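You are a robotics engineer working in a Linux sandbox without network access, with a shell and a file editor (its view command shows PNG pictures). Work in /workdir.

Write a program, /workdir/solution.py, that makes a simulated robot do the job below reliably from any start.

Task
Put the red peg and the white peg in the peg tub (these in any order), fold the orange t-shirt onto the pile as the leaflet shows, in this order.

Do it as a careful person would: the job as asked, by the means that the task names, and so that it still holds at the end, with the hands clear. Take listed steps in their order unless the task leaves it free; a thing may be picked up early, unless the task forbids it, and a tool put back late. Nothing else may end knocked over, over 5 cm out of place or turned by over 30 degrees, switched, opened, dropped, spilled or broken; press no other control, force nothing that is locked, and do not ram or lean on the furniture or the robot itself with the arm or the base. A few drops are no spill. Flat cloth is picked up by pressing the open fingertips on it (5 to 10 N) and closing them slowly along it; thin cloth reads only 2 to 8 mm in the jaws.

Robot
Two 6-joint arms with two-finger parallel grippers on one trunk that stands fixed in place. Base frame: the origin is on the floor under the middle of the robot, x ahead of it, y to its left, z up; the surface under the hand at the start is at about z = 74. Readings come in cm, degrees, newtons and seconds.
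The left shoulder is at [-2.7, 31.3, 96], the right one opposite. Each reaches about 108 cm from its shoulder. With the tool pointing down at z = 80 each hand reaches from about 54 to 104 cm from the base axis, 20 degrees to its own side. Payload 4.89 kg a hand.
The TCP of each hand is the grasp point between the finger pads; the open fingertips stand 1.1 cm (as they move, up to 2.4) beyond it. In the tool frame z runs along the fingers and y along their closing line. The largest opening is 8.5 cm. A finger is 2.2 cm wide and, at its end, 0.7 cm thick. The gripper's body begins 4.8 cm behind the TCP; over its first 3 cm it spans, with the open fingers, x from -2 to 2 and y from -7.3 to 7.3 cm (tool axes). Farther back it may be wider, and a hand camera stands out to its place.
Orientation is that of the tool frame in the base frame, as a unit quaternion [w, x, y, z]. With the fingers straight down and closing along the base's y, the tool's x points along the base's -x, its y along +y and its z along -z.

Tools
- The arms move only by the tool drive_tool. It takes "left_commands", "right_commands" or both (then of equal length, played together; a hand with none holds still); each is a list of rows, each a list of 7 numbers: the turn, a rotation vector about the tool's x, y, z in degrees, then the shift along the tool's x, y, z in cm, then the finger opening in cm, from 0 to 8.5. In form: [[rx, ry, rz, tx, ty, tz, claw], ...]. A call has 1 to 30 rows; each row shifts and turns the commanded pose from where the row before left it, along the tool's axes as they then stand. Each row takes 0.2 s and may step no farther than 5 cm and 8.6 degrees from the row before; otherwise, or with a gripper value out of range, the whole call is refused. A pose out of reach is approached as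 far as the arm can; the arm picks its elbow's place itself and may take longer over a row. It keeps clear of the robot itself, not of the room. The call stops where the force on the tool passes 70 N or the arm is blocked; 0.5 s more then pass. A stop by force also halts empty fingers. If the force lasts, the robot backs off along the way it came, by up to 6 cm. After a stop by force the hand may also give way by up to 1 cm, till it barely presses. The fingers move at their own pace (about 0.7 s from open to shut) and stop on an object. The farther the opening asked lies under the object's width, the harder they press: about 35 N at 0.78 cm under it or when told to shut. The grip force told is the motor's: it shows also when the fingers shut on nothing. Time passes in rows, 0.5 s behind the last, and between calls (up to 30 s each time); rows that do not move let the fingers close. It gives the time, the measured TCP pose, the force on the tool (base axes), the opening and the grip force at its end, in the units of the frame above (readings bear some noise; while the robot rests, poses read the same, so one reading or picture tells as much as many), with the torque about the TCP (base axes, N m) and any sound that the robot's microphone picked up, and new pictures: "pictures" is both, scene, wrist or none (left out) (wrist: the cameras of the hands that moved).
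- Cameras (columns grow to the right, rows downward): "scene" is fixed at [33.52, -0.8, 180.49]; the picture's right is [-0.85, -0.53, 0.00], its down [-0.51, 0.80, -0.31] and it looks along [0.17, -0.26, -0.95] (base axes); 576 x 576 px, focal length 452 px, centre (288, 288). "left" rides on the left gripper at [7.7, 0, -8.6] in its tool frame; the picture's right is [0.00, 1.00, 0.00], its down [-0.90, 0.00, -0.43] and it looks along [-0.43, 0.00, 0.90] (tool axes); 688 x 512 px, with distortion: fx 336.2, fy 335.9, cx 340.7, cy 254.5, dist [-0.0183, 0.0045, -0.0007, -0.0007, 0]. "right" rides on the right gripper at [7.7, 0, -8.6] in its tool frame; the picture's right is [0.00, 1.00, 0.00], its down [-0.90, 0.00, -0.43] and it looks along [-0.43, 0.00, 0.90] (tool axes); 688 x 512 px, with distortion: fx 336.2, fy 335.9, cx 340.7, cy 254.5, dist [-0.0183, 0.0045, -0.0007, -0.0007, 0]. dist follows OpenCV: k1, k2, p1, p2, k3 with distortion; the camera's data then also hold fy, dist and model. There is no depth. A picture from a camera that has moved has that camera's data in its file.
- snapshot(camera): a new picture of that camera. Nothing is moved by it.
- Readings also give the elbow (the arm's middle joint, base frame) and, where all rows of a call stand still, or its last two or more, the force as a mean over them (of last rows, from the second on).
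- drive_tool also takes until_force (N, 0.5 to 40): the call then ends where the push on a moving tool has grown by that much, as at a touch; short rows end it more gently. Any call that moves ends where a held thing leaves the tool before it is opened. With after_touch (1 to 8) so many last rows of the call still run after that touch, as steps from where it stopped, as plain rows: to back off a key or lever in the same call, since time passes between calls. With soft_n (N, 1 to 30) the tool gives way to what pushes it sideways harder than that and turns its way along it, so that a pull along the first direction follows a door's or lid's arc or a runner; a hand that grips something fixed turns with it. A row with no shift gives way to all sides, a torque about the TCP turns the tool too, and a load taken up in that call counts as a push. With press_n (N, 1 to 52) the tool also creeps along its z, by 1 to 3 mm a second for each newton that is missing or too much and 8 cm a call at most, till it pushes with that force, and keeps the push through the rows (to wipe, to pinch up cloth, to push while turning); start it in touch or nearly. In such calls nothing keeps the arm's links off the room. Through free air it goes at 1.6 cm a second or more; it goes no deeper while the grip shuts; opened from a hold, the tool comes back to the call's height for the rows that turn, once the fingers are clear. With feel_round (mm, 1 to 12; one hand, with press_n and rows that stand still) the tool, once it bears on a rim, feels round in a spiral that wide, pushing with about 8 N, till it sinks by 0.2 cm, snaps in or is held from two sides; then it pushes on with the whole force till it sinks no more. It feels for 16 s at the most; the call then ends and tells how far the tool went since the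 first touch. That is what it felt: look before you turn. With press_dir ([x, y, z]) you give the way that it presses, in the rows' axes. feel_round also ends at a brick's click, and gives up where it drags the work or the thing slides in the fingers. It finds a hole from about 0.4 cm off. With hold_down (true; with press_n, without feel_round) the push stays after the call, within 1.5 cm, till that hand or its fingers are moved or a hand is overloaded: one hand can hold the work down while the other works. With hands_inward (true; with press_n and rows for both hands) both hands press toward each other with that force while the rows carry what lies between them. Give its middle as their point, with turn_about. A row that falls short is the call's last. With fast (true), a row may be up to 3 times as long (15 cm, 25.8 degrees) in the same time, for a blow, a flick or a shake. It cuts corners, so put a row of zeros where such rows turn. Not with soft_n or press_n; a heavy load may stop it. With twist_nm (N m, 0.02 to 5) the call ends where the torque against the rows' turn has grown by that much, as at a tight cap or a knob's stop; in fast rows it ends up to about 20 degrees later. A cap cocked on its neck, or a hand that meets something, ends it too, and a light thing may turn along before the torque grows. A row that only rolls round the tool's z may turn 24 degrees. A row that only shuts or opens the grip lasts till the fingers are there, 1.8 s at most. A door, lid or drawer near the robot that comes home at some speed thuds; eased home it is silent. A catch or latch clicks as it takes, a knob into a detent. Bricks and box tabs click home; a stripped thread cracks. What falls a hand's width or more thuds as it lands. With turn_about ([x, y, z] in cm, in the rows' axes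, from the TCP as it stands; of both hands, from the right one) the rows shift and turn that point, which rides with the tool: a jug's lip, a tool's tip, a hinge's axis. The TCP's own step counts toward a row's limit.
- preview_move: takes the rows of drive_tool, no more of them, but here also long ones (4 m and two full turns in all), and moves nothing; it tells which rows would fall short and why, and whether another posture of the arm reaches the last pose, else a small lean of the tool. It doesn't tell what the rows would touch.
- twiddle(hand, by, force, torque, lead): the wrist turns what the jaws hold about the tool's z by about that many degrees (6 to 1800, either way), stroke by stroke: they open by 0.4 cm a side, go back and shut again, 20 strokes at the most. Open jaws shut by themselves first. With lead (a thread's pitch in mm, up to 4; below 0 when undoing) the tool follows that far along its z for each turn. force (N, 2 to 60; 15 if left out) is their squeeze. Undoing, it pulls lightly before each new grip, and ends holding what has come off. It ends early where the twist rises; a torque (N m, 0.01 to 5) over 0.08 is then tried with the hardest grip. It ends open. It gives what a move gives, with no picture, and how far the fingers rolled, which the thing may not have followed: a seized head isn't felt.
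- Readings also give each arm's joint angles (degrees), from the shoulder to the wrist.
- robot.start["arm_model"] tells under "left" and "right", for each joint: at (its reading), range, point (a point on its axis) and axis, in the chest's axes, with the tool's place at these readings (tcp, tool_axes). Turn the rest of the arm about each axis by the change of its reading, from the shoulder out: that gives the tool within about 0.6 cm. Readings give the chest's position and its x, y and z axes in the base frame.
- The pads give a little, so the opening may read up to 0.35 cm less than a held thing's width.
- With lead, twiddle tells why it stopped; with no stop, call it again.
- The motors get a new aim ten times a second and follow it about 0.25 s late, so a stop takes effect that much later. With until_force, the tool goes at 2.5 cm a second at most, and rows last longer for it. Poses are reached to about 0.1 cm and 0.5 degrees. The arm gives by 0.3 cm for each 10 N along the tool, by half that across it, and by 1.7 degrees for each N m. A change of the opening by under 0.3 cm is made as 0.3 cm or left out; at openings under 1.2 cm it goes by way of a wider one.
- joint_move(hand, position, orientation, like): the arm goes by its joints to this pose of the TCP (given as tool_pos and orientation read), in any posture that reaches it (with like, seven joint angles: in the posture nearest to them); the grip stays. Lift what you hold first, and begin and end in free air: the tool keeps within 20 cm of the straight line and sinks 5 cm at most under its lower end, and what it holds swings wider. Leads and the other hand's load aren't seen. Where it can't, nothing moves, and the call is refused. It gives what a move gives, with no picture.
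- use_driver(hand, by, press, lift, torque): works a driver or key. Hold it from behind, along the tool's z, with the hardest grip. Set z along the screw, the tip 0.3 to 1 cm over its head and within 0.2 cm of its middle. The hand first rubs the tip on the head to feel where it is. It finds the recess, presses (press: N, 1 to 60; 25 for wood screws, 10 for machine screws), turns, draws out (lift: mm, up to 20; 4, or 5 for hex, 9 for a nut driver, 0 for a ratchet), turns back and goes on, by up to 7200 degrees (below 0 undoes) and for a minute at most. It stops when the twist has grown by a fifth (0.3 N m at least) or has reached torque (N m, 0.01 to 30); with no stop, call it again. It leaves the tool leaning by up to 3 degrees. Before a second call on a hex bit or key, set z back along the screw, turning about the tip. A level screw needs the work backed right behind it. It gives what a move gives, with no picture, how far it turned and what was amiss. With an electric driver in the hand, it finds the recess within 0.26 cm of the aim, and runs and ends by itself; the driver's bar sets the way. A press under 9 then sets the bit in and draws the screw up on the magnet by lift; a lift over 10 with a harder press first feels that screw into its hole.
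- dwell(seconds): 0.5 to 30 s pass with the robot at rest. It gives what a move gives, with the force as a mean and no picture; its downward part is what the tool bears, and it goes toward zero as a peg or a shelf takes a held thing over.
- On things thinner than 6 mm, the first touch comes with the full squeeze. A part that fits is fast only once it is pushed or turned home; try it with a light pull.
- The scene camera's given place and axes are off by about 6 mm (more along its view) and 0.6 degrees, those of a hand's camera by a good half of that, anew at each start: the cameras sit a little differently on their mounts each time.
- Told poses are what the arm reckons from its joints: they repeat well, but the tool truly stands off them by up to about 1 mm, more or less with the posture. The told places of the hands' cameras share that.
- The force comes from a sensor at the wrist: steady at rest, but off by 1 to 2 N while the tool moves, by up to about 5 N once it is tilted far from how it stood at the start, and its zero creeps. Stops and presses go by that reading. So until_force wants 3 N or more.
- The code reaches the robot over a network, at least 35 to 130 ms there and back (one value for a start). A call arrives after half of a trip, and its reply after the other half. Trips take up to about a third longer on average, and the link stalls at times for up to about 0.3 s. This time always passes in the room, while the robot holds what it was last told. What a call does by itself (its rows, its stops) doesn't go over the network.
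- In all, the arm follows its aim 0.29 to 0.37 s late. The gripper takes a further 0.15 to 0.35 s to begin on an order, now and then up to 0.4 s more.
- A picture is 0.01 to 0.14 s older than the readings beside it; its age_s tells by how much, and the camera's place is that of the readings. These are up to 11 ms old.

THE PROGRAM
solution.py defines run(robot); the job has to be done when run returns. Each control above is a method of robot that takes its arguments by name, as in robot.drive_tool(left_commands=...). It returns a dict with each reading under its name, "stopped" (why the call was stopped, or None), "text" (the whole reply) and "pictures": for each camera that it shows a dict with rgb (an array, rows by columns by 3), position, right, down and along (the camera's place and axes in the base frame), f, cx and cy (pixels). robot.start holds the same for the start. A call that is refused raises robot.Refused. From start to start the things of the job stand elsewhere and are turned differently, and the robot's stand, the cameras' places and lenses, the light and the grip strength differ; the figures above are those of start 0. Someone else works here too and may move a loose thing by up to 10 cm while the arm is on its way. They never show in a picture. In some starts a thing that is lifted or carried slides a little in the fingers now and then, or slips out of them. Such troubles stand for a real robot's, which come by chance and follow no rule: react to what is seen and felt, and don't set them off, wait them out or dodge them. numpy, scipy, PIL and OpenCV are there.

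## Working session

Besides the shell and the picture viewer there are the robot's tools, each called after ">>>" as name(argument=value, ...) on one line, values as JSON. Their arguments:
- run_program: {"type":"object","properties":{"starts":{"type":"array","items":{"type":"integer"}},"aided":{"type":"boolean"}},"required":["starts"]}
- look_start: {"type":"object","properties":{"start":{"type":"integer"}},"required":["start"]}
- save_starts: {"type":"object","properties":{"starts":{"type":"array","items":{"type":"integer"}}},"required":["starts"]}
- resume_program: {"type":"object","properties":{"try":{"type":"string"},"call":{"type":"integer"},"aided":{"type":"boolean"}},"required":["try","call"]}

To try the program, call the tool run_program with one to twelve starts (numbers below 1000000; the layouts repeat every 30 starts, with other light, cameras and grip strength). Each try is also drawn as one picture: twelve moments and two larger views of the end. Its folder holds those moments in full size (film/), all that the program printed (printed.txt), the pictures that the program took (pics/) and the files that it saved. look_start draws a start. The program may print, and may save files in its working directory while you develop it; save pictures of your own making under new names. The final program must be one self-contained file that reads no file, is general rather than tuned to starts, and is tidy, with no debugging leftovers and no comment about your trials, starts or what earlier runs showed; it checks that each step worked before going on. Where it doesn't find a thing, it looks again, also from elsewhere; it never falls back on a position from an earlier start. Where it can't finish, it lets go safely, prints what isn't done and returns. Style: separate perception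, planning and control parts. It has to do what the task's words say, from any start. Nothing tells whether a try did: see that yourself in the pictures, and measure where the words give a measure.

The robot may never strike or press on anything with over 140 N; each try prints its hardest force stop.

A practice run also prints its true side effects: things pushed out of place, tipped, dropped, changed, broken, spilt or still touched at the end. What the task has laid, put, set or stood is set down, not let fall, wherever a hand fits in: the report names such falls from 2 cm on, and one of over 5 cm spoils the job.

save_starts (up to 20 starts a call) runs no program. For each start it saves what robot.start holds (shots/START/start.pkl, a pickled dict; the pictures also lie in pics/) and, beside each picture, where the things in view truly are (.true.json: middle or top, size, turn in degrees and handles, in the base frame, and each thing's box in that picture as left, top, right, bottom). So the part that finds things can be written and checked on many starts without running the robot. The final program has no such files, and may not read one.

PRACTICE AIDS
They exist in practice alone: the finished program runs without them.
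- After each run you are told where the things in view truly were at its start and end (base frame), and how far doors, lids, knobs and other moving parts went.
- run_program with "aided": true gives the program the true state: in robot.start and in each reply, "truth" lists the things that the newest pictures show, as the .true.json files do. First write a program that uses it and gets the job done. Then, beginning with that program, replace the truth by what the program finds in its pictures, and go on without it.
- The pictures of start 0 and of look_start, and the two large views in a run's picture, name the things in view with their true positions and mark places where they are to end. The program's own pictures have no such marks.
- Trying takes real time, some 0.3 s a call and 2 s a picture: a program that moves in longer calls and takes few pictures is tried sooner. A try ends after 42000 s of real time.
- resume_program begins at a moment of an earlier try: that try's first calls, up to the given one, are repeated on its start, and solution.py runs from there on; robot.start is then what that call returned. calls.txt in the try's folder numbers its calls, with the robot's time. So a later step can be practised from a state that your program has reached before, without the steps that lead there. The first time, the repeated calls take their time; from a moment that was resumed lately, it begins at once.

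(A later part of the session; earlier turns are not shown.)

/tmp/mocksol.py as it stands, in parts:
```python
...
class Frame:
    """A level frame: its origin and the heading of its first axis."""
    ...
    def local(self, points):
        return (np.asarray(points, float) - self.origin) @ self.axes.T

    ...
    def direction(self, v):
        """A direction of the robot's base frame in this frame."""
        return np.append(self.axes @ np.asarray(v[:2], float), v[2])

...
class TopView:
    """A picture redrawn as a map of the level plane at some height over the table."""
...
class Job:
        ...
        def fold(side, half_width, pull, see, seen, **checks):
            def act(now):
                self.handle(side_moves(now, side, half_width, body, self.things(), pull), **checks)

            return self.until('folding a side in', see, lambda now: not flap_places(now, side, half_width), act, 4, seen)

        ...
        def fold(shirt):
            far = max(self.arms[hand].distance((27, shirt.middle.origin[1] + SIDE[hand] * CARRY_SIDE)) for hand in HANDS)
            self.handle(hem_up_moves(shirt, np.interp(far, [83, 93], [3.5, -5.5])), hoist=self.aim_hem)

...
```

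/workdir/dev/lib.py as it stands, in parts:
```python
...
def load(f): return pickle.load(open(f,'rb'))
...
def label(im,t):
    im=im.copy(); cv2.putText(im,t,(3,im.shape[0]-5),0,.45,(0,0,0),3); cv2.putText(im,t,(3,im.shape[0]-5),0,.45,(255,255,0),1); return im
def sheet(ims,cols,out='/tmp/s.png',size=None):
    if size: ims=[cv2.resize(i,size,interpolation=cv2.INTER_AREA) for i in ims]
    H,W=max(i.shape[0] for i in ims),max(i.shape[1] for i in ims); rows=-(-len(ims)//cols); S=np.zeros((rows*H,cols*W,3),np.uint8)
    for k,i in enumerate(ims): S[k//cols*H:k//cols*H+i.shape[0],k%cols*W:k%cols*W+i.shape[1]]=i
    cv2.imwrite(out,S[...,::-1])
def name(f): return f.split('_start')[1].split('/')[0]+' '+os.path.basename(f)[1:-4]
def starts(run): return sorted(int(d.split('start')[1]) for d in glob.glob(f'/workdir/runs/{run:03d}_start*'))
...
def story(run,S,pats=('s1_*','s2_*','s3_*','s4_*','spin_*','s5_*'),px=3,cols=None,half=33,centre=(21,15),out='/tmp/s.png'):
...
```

```bash
cd /workdir; grep -v "STRIP\|NECK\|FOLD" /tmp/mockall.txt | cut -c1-250; for d in runs/016_start*; do echo "== $d $(grep -o 'real=[0-9]*' $d/log.txt | tail -1) pinches $(grep -c 'press_n' $d/log.txt)"; grep -v "^ \|^MEAS s[34]\|^PEG\|^PILE\|^NECK\|^AIM\|^LAYOUT" $d/log.txt | cut -c1-200; done
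```

```text
0 t 245 cpu 138 peg:0.5 peg:2.1 s1:2.6 s2:6.5 s2:3.6 s3:3.9 s3:3.6 s4:9.7 s5:NONE(78.8s) s5:24.3 s5:28.4 s5:32.6 s5:12.2 s5:19.3 s5:29.4 s5:33.4 s5:12.2 s5:22.6 s5:16.7 s5:16.7 s5:22.4 s5:22.4 
1 t 234 cpu 140 peg:0.1 peg:0.1 s1:18.7 s2:81.7 s2:NONE s3:8.3 s3:75.7/60 s3:1.9 s4:6.4 s5:50.5(11.4s) s5:110.1(30.4s) s5:70.1/30(12.3s) s5:138.0/30(17.9s) s5:115.3(18.2s) s5:54.3 s5:50.5(14.2s) 
3 t 236 cpu 138 peg:0.1 peg:0.2 s1:30.4 s2:103.3/5 s2:NONE s3:10.7 s3:90.4/72 s3:1.9 s4:6.4 s5:53.7(14.8s) s5:NONE(12.3s) s5:163.0/30(16.2s) s5:107.0/30(27.7s) s5:129.9(14.7s) s5:111.0/30(12.8s) s5:53.7(13.6s) 
2 t 236 cpu 169 peg:0.2 peg:0.2 s1:38.4/8 s2:203.6/5 s2:NONE s3:42.0/12 s3:107.4/96 s3:2.1 s4:8.4 s5:127.4/30(32.5s) s5:140.4/30(23.0s) s5:NONE s5:NONE s5:225.9/30 s5:NONE s5:51.3 s5:NONE(9.4s) s5:NONE s5:NONE s5:168.0/30 s5:NONE s5:127.4/30(38.2s) 
4 t 245 cpu 105 peg:0.4 peg:5.3 s1:0.5 s2:0.3 s2:3.5 s3:3.9 s3:3.6 s4:5.0 s5:65.2(66.3s) s5:21.9 s5:11.8 s5:11.8 s5:21.9 s5:21.9 
5 t 243 cpu 91 peg:2.6 peg:0.6 s1:0.6 s2:13.7 s2:4.7 s3:7.8 s3:4.6 s4:5.0 s5:67.5(46.1s) s5:18.9 s5:22.7 s5:32.6 s5:13.0 s5:19.2 s5:17.1 s5:23.7 s5:28.4 s5:17.7 s5:36.9 s5:17.1 s5:19.2 s5:19.2 
7 t 215 cpu 52 peg:0.1 peg:0.2 s1:13.4 s2:76.5/5 s2:NONE s3:5.9 s3:67.2/36 s4:6.2 s5:43.0(12.8s) s5:43.0(12.1s) 
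6 t 250 cpu 113 peg:3.9 peg:1.9 s1:1.2 s2:0.7 s2:3.5 s3:3.6 s3:3.5 s4:5.1 s5:67.8(80.2s) s5:22.0 s5:11.9 s5:11.9 s5:23.2 s5:23.2 
8 t 247 cpu 107 peg:0.4 peg:0.5 s1:0.6 s2:12.6 s2:4.2 s3:5.1 s3:4.4 s4:4.9 s5:61.7(62.3s) s5:17.3 s5:23.1 s5:28.6 s5:12.4 s5:24.1 s5:27.6 s5:16.6 s5:14.6 s5:14.6 s5:16.6 s5:16.6 
9 t 241 cpu 137 peg:0.1 peg:7.4 s1:21.1 s2:82.6/5 s2:NONE s3:8.1 s3:78.1/60 s3:1.9 s4:6.4 s5:51.0(12.4s) s5:110.9(28.7s) s5:127.7(16.7s) s5:91.4/50(10.8s) s5:150.6/30(12.5s) s5:72.5/15(9.9s) s5:51.0(10.9s) 
10 t 250 cpu 188 peg:24.5/6.2 peg:16.5/6.2 s1:5.5 s2:38.6 s2:18.8 s3:15.2 s3:19.0 s4:5.6 s5:74.9(38.9s) s5:73.2/15(14.6s) s5:30.1 s5:31.9 s5:107.5/30(24.4s) s5:98.1/30(22.0s) s5:26.3 s5:67.5(18.4s) s5:29.7 s5:26.7 s5:26.7 s5:28.8 s5:26.4 s5:54.8(10.8
11 t 240 cpu 144 peg:0.1 peg:7.6 s1:10.9 s2:84.1/5 s2:NONE s3:8.7 s3:77.0/60(8.6s) s3:1.9 s4:6.5 s5:51.5(14.1s) s5:110.5(28.0s) s5:NONE(13.3s) s5:150.6/30(15.3s) s5:137.6(18.4s) s5:88.6(9.7s) s5:51.5(13.9s) 
13 t 242 cpu 96 peg:10.9/6.2 peg:5.6 s1:0.6 s2:18.1 s2:8.8 s3:8.0 s3:8.8 s4:5.4 s5:NONE(39.7s) s5:34.0 s5:25.9 s5:39.9 s5:24.7 s5:46.2 s5:34.6 s5:45.8 s5:15.4 s5:49.7 s5:34.9 s5:25.9 s5:33.6 s5:33.6 
12 t 248 cpu 165 peg:1.7 peg:0.7 s1:3.8 s2:24.1 s2:13.4 s3:5.2 s3:13.7 s4:4.8 s5:63.2(62.3s) s5:41.1 s5:26.7 s5:77.5/30(26.0s) s5:24.7 s5:23.3 s5:66.5(24.0s) s5:15.7 s5:39.9(8.1s) s5:23.3 s5:21.2 s5:21.2 
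14 t 255 cpu 97 peg:0.3 peg:1.7 s1:0.5 s2:10.9 s2:7.8 s3:3.6 s3:8.0 s4:6.3 s5:51.5(38.3s) s5:23.0 s5:25.8 s5:25.8 s5:27.8 s5:22.8 s5:16.9 s5:20.6 s5:16.9 s5:26.3 s5:15.1 s5:16.9 s5:20.6 s5:20.6 
16 t 230 cpu 74 peg:0.2 peg:0.1 s1:3.9 s2:13.6 s2:4.4 s3:3.5 s3:4.4 s4:12.0 s5:45.0(29.8s) s5:45.0(27.4s) 
15 t 254 cpu 173 peg:16.8/6.2 peg:12.7/6.2 s1:6.0 s2:35.8 s2:17.0 s3:8.0 s3:17.4 s4:5.1 s5:71.5(58.9s) s5:64.6/15(17.9s) s5:79.1(26.9s) s5:90.5/30(21.4s) s5:25.2 s5:30.3 s5:16.9 s5:63.2(17.5s) s5:30.3 s5:25.1 s5:25.1 
18 t 237 cpu 107 peg:0.1 peg:0.1 s1:52.5/4 s2:129.4/5 s2:NONE s3:14.9 s3:99.4/72 s3:1.9 s4:7.2 s5:63.2(14.0s) s5:202.1/30(9.3s) s5:NONE(9.8s) s5:143.8/30(15.3s) s5:182.5/30(12.7s) s5:NONE s5:63.2(16.5s) 
17 t 241 cpu 151 peg:0.3 peg:0.2 s1:2.6 s2:24.7 s2:NONE(17.1s) s3:3.3 s3:5.0 s4:20.0 s5:48.2(33.8s) s5:48.4(16.6s) s5:41.6(9.6s) s5:42.2 s5:27.2 s5:18.6 s5:20.9 s5:23.7 s5:48.2(38.0s) 
  layout 19 turning the shirt over t 217.6 gap [4.3 1.  4. ] [(np.float64(81.2), -52), (np.float64(41.9), -118)]
19 t 231 cpu 75 peg:0.2 peg:0.1 s1:3.5 s2:12.8 s2:4.5 s3:3.5 s3:4.6 s4:16.0 s5:43.8(29.0s) s5:43.8(26.1s) 
21 t 245 cpu 97 peg:13.4/6.2 peg:11.5 s1:1.0 s2:24.1 s2:7.0 s3:11.8 s3:7.2 s4:5.3 s5:69.4(40.8s) s5:31.2 s5:25.1 s5:22.7 s5:21.4 s5:54.1 s5:52.7(8.6s) s5:23.3 s5:47.9(8.2s) s5:21.4 s5:22.4 s5:22.4 
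20 t 251 cpu 252 peg:0.3 peg:0.2 s1:3.5 s2:15.4 s2:5.2 s3:4.9 s3:5.5 s4:20.0 s5:NONE(55.7s) s5:NONE s5:NONE s5:NONE s5:NONE s5:NONE s5:92.8(8.6s) s5:29.0 s5:108.2(15.0s) s5:11.7 s5:96.9(10.5s) s5:25.9 s5:104.6(14.6s) s5:12.6 s5:100.3(12.8s) s5:22.1 s
  layout 23 folding a side in t 138.6 gap [0.7 3.  4. ] [(np.float64(77.8), -37), (np.float64(77.4), 63)]
23 t 231 cpu 44 peg:0.1 peg:1.7 s1:11.9 s2:56.0 s2:NONE s3:5.1 s3:51.4 s4:6.4 s5:38.1 s5:38.1 
22 t 239 cpu 136 peg:0.5 peg:0.6 s1:0.6 s2:0.3 s2:3.5 s3:4.9 s3:3.4 s4:4.9 s5:77.9(80.2s) s5:24.1 s5:11.8 s5:16.3 s5:28.2 s5:14.4 s5:28.6 s5:26.3 s5:11.8 s5:17.3 s5:16.4 s5:16.4 s5:17.3 s5:17.3 
24 t 253 cpu 84 peg:1.4 peg:0.2 s1:1.4 s2:5.7 s2:3.6 s3:3.5 s3:3.6 s4:6.9 s5:53.3(43.8s) s5:12.9 s5:28.4 s5:20.0 s5:11.7 s5:11.7 s5:19.9 s5:19.9 
25 t 257 cpu 181 peg:0.1 peg:0.2 s1:79.1/60 s1:23.6/4 s2:132.5/5 s2:NONE s3:12.3 s3:104.0/84 s3:1.9 s4:7.0 s5:71.3(22.3s) s5:191.4/30(9.6s) s5:NONE(8.8s) s5:171.0(14.2s) s5:127.0/30(21.2s) s5:139.2/30(10.7s) s5:125.0/30(8.1s) s5:NONE(11.6s) s5:84.3 s
26 t 246 cpu 109 peg:1.5 peg:0.6 s1:2.8 s2:21.6 s2:7.2 s3:12.5 s3:7.3 s4:5.3 s5:73.7(50.2s) s5:29.5 s5:26.6 s5:28.5 s5:27.6 s5:37.9 s5:36.3 s5:39.8 s5:16.5 s5:32.7 s5:39.4 s5:26.6 s5:28.8 s5:28.8 
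27 t 244 cpu 87 peg:0.4 peg:0.5 s1:0.6 s2:14.2 s2:4.8 s3:9.1 s3:4.7 s4:5.0 s5:59.4(39.5s) s5:20.4 s5:21.4 s5:19.4 s5:17.0 s5:28.4 s5:28.5 s5:17.0 s5:37.5 s5:29.0 s5:15.7 s5:17.0 s5:19.4 s5:19.4 
28 t 256 cpu 81 peg:1.5 peg:0.7 s1:0.4 s2:3.7 s2:3.6 s3:3.5 s3:3.5 s4:5.9 s5:51.9(41.6s) s5:11.1 s5:27.8 s5:13.3 s5:20.1 s5:20.1 s5:13.5 s5:13.5 
29 t 223 cpu 48 peg:0.1 peg:0.2 s1:8.1 s2:55.8 s2:NONE s3:5.0 s3:58.1(8.6s) s4:6.3 s5:41.6(9.6s) s5:41.6(9.1s) 
== runs/016_start243 real=9734 pinches 8
STRIP 19.5
MEAS s5 up False floor 0.0 at [8.0, 12.2] 4.4 off goal [2.0, -0.3] 6.4 len 23.0 tips [[21.9, 6.8], [21.3, -5.4]] 
FOLD [3.8, -13.0] 7.6 offset -1.9 each [np.float64(-3.1), np.float64(-0.8)]
FOLD [3.8, -13.0] 7.6 offset -1.9 each [nan, np.float64(-0.6)]
FOLD [3.8, -13.0] 7.6 offset -1.6 each [nan, np.float64(0.2)]
MEAS s5 up True floor 4.2 at [11.8, -11.5] 6.4 off goal [-3.8, 0.4] -1.2 len 22.6 tips [[22.3, 7.3], [21.2, -4.9]] misfit 5.3 ['its edges are off those of the pile'] 
CAPPED
END
== runs/016_start245 real=9907 pinches 9
stowing the pegs: the peg is not between the fingers
STRIP 18.6
STRIP nan
MEAS s5 up False floor 0.0 at [13.4, 26.0] 1.3 off goal [1.2, -0.5] 0.8 len 22.3 tips [[22.2, 6.2], [21.6, -6.0]] 
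FOLD [14.0, 34.0] -90.0 offset nan each [nan, nan]
MEAS s5 up True floor 0.0 at [12.7, 17.7] -76.9 off goal [4.3, -1.3] 13.1 len 20.8 tips [[20.6, 5.8], [20.6, -6.4]] 
CAPPED
END
== runs/016_start246 real=9346 pinches 10
STRIP 18.2
STRIP 16.8
folding the hem up: the fingers did not get the cloth
MEAS s5 up False floor 0.0 at [16.6, 22.7] 1.0 off goal [1.4, -1.2] -0.6 len 23.9 tips [[23.7, 6.5], [23.7, -5.7]] 
CAPPED
END
== runs/016_start248 real=8287 pinches 7
STRIP 17.4
STRIP 15.8
MEAS s5 up False floor 0.0 at [14.5, 24.8] -2.5 off goal [0.3, 0.3] -1.2 len 23.6 tips [[23.4, 5.8], [23.2, -6.4]] 
FOLD [14.0, 34.6] -90.0 offset nan each [nan, nan]
MEAS s5 up True floor 0.0 at [14.1, 22.7] -94.0 off goal [-0.7, 0.1] -4.0 len 22.2 tips [[21.4, 6.0], [22.1, -6.2]] 
FOLD [5.4, -10.3] 3.9 offset 0.9 each [np.float64(1.1), np.float64(0.9)]
FOLD [5.4, -10.3] 3.9 offset 0.5 each [np.float64(0.6), np.float64(0.7)]
MEAS s5 up True floor 4.2 at [16.0, -9.8] 4.8 off goal [0.5, -0.2] 0.8 len 22.4 tips [[22.2, 6.3], [21.9, -5.9]] misfit 0.4 [] 
END
== runs/016_start249 real=7259 pinches 7
STRIP 17.7
MEAS s5 up False floor 0.0 at [9.9, 10.8] 0.7 off goal [1.0, -0.5] 3.9 len 22.7 tips [[22.8, 6.6], [22.6, -5.6]] 
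FOLD [2.7, -10.5] -0.0 offset 0.1 each [np.float64(-0.3), np.float64(-0.2)]
MEAS s5 up True floor 4.2 at [15.0, -10.9] 3.4 off goal [0.1, -0.5] 3.4 len 21.7 tips [[20.3, 5.1], [21.5, -7.1]] misfit 1.5 [] 
END
== runs/016_start254 real=9629 pinches 8
laying the shirt flat: a move was stopped: stopped in row 4 (right hand): the held thing left the tool; the commanded pose is now the measured one
STRIP 18.2
STRIP nan
MEAS s5 up False floor 0.0 at [13.0, 27.4] 8.8 off goal [1.6, 0.1] 0.8 len 23.1 tips [[22.9, 6.0], [22.7, -6.2]] 
FOLD [14.0, 34.3] -90.0 offset nan each [nan, nan]
MEAS s5 up True floor 0.0 at [14.3, 22.3] -86.0 off goal [-0.3, 0.3] 4.0 len 21.1 tips [[20.0, 6.1], [20.9, -6.1]] 
CAPPED
END
== runs/016_start256 real=9063 pinches 6
STRIP 17.1
STRIP 14.9
MEAS s5 up False floor 0.0 at [16.6, 23.3] 0.7 off goal [1.8, 1.1] 2.4 len 22.4 tips [[22.3, 5.7], [21.8, -6.5]] 
FOLD [2.7, -10.8] 0.4 offset nan each [np.float64(-0.1), nan]
MEAS s5 up True floor 4.2 at [14.1, -10.6] -0.7 off goal [-0.6, 0.1] -1.1 len 21.1 tips [[21.0, 6.3], [20.3, -5.9]] misfit 1.4 [] 
END
== runs/016_start258 real=7128 pinches 6
STRIP 16.0
MEAS s5 up False floor 0.0 at [8.0, 12.7] 3.3 off goal [1.9, 0.3] 3.0 len 22.3 tips [[21.9, 6.3], [22.0, -5.9]] 
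FOLD [3.9, -8.5] -5.6 offset nan each [nan, np.float64(3.2)]
MEAS s5 up True floor 4.2 at [14.5, -8.7] -9.9 off goal [-1.4, 0.9] -4.3 len 20.5 tips [[20.3, 5.3], [20.1, -6.9]] misfit 2.2 [] 
END
== runs/016_start260 real=9386 pinches 7
stowing the pegs: the peg is not between the fingers
STRIP 18.5
STRIP nan
MEAS s5 up False floor 0.0 at [16.5, 30.6] -2.4 off goal [1.4, -0.4] -1.9 len 23.7 tips [[23.6, 6.2], [23.2, -6.0]] 
FOLD [30.1, 27.3] 90.5 offset 0.4 each [np.float64(0.9), np.float64(-0.4)]
MEAS s5 up True floor 0.0 at [29.7, 40.1] 82.6 off goal [0.1, 0.3] -7.9 len 22.2 tips [[22.1, 5.9], [21.6, -6.3]] 
FOLD [5.0, -11.8] 8.7 offset -2.8 each [np.float64(-6.6), np.float64(0.9)]
FOLD [5.0, -11.8] 8.7 offset nan each [np.float64(-6.5), nan]
CAPPED
END
== runs/016_start262 real=9721 pinches 8
STRIP 19.1
STRIP nan
MEAS s5 up False floor 0.0 at [16.4, 25.0] 1.3 off goal [1.3, -0.2] -0.8 len 22.4 tips [[22.3, 6.0], [22.1, -6.2]] 
FOLD [26.0, 18.0] 90.0 offset 0.3 each [np.float64(0.6), np.float64(0.1)]
MEAS s5 up True floor 0.0 at [26.1, 33.9] 93.1 off goal [3.9, -0.1] 3.1 len 20.6 tips [[20.5, 7.0], [19.9, -5.2]] 
CAPPED
END
== runs/016_start263 real=9437 pinches 8
laying the shirt flat: a move was stopped: stopped in row 4 (left hand): the held thing left the tool; the commanded pose is now the measured one
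STRIP 18.7
STRIP 9.0
MEAS s5 up False floor 0.0 at [15.8, 12.3] 16.6 off goal [1.4, -0.4] 0.6 len 22.7 tips [[22.2, 6.5], [22.5, -5.7]] 
FOLD [2.4, -10.5] -1.1 offset nan each [nan, np.float64(2.6)]
CAPPED
END
== runs/016_start267 real=9585 pinches 8
stowing the pegs: the peg is not between the fingers
laying the shirt flat: a move was stopped: stopped in row 4 (left hand): the held thing left the tool; the commanded pose is now the measured one
STRIP 18.0
STRIP nan
MEAS s5 up False floor 0.0 at [13.8, 23.0] -0.5 off goal [1.4, -0.1] -0.7 len 22.8 tips [[22.6, 6.2], [22.5, -6.0]] 
FOLD [14.0, 32.2] -90.0 offset nan each [np.float64(-0.7), nan]
MEAS s5 up True floor 0.0 at [14.2, 20.5] -84.4 off goal [-0.5, 0.2] 5.6 len 21.9 tips [[20.2, 6.1], [21.8, -6.1]] 
CAPPED
END
```

```bash
cd /workdir; dev/py - <<'E' 2>&1 | tail -5
E
cat > /tmp/t1.py <<'E'
from lib import *
S=starts(16)
story(16,S[:6],pats=('s1_*','s2_*','s3_*','s4_*','s5_*','s6_*'),px=2.6,out='/tmp/s.png')
story(16,S[6:],pats=('s1_*','s2_*','s3_*','s4_*','s5_*','s6_*'),px=2.6,out='/tmp/s2.png')
E
dev/py /tmp/t1.py
```

```text
(no output)
```

View /tmp/s.png

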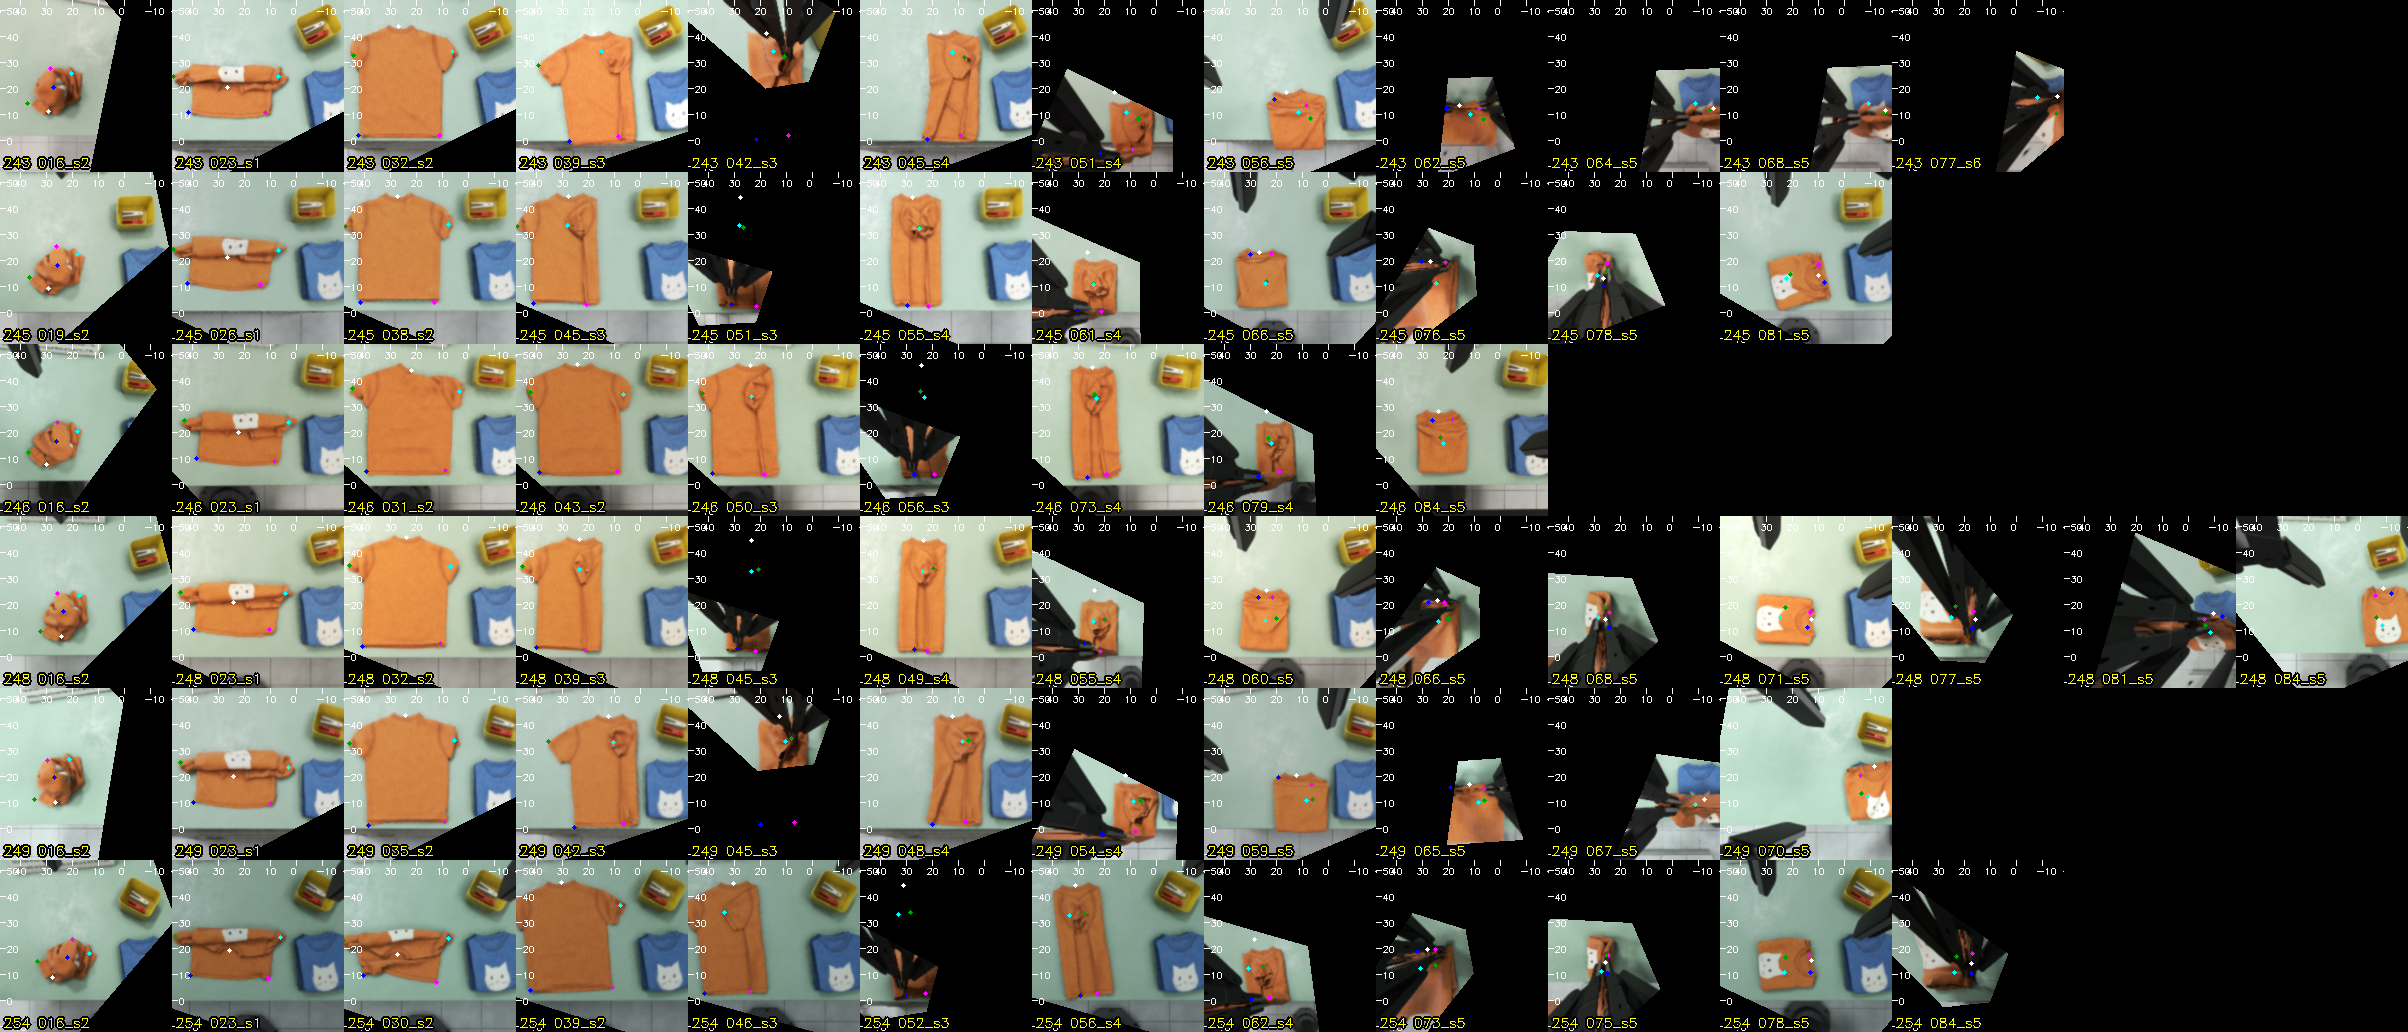

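View /tmp/s2.png

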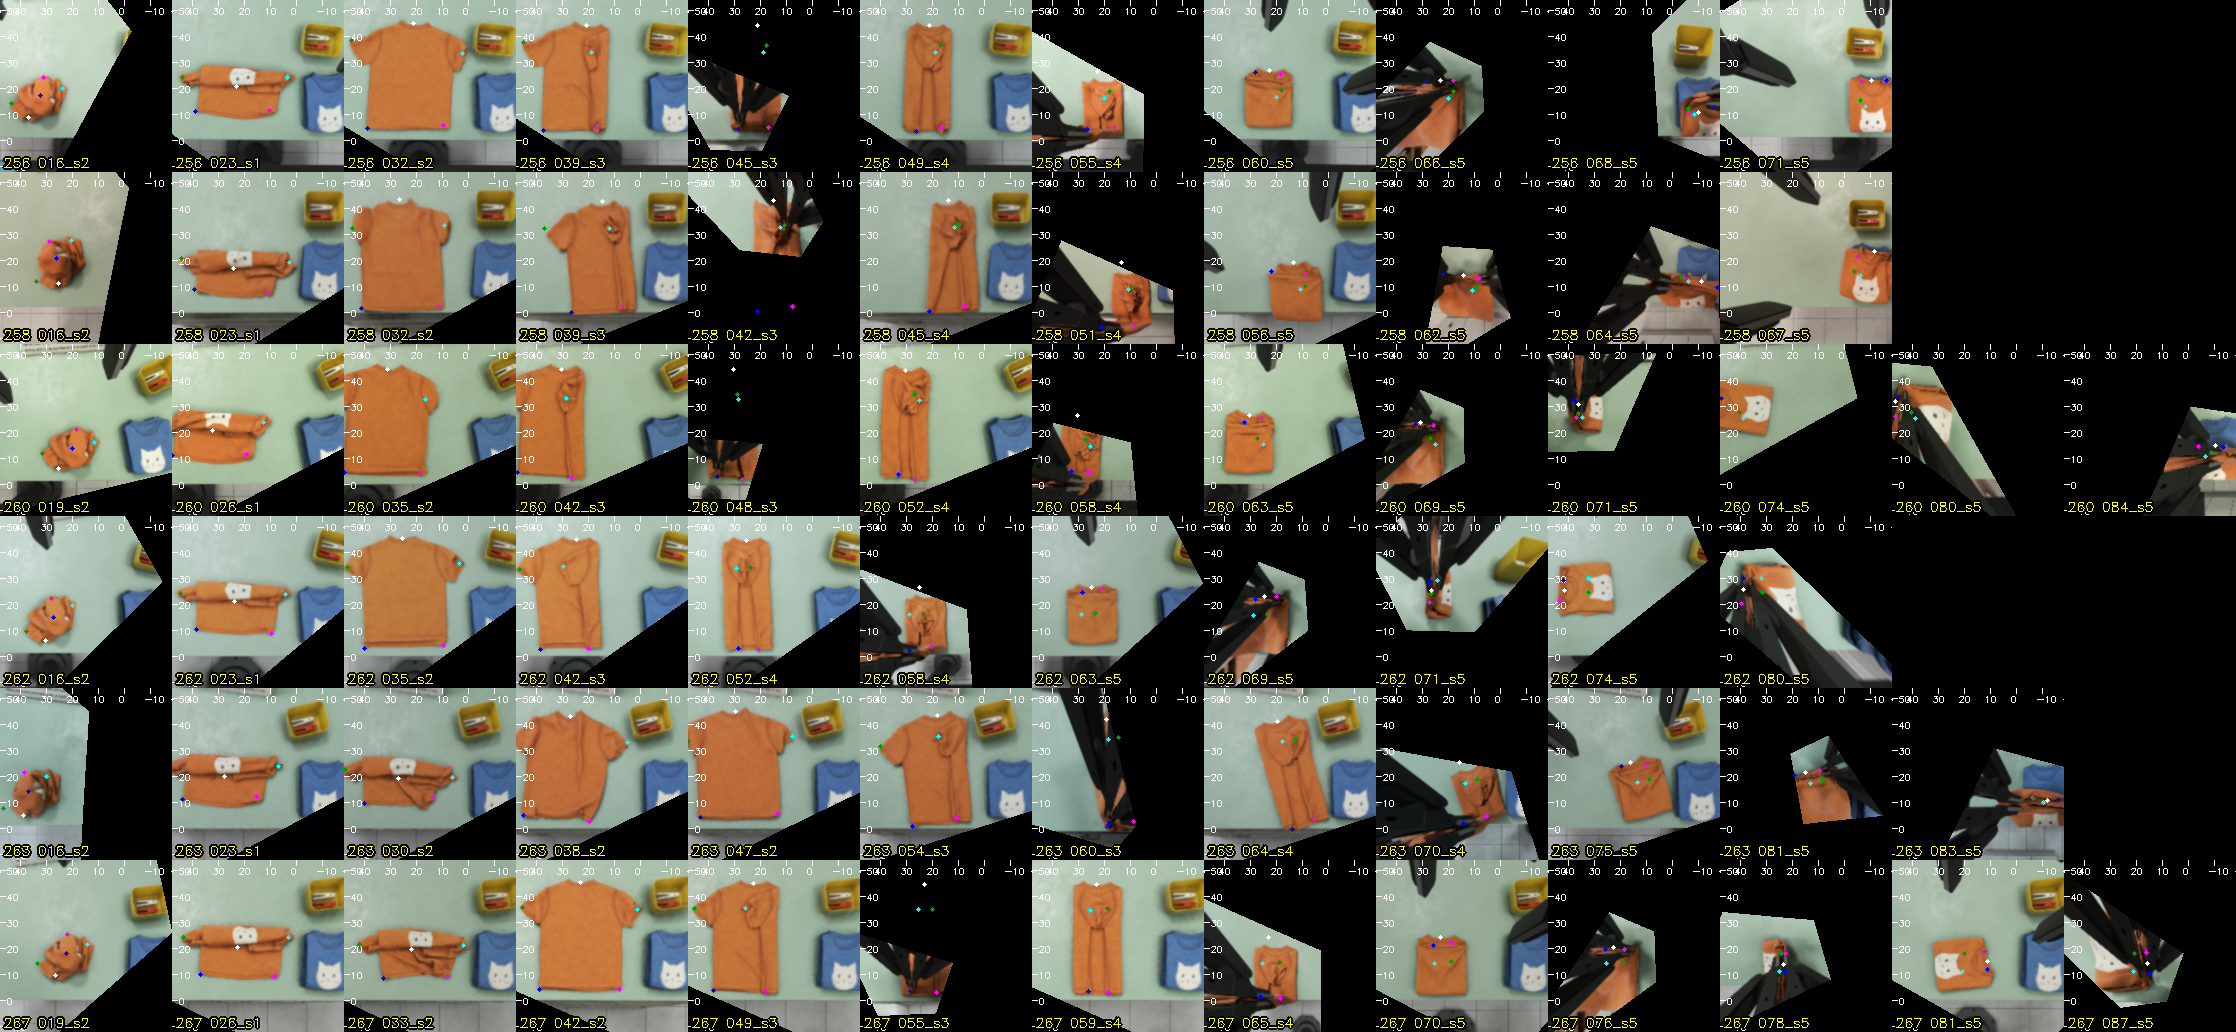

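```bash
cd /workdir; cat > /tmp/t2.py <<'E'
from lib import *
import re
ims=[]; D=[]
for s in starts(16):
    log=open(f'/workdir/runs/016_start{s}/log.txt').read()
    for m in re.finditer(r'picture (\d+) (s[56]) left\n(?:   truth.*\n)?   picture (\d+) s[56] right\n(?:   truth.*\n)?FOLD (\[.*?\]) (\S+) offset (\S+)',log):
        F=Frame(np.array(eval(m.group(4))),float(m.group(5))); floor=4.2*(F.origin[1]<0)
        fs=[f'/workdir/runs/016_start{s}/p{int(m.group(k)):03d}_{m.group(2)}_{h}.pkl' for k,h in ((1,'left'),(3,'right'))]
        D.append((s,fs,F.origin,F.angle,floor))
        for f in fs:
            p=load(f); p=dict(p,on_hand=False,position=np.append(F.local(p['position'][:2]),p['position'][2]),**{k:F.direction(p[k]) for k in ('right','down','along')})
            v=TopView(p,(5,0),17,floor+1); im=cv2.resize(np.uint8(v.rgb*v.seen[...,None]*255),None,fx=1.5,fy=1.5)
            P=lambda q:(int((17-q[1])*7.5),int((22-q[0])*7.5))
            cv2.line(im,P((0,9.45)),P((0,-9.45)),(0,255,0),1); 
            for y in (9.45,-9.45): cv2.line(im,P((0,y)),P((3,y)),(0,255,0),1)
            cv2.circle(im,P(p['position']),3,(255,0,255),-1)
            ims.append(label(im,name(f)+' '+m.group(6)))
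pickle.dump(D,open('/tmp/fold.pkl','wb'))
sheet(ims,8)
E
dev/py /tmp/t2.py
```

```text
(no output)
```

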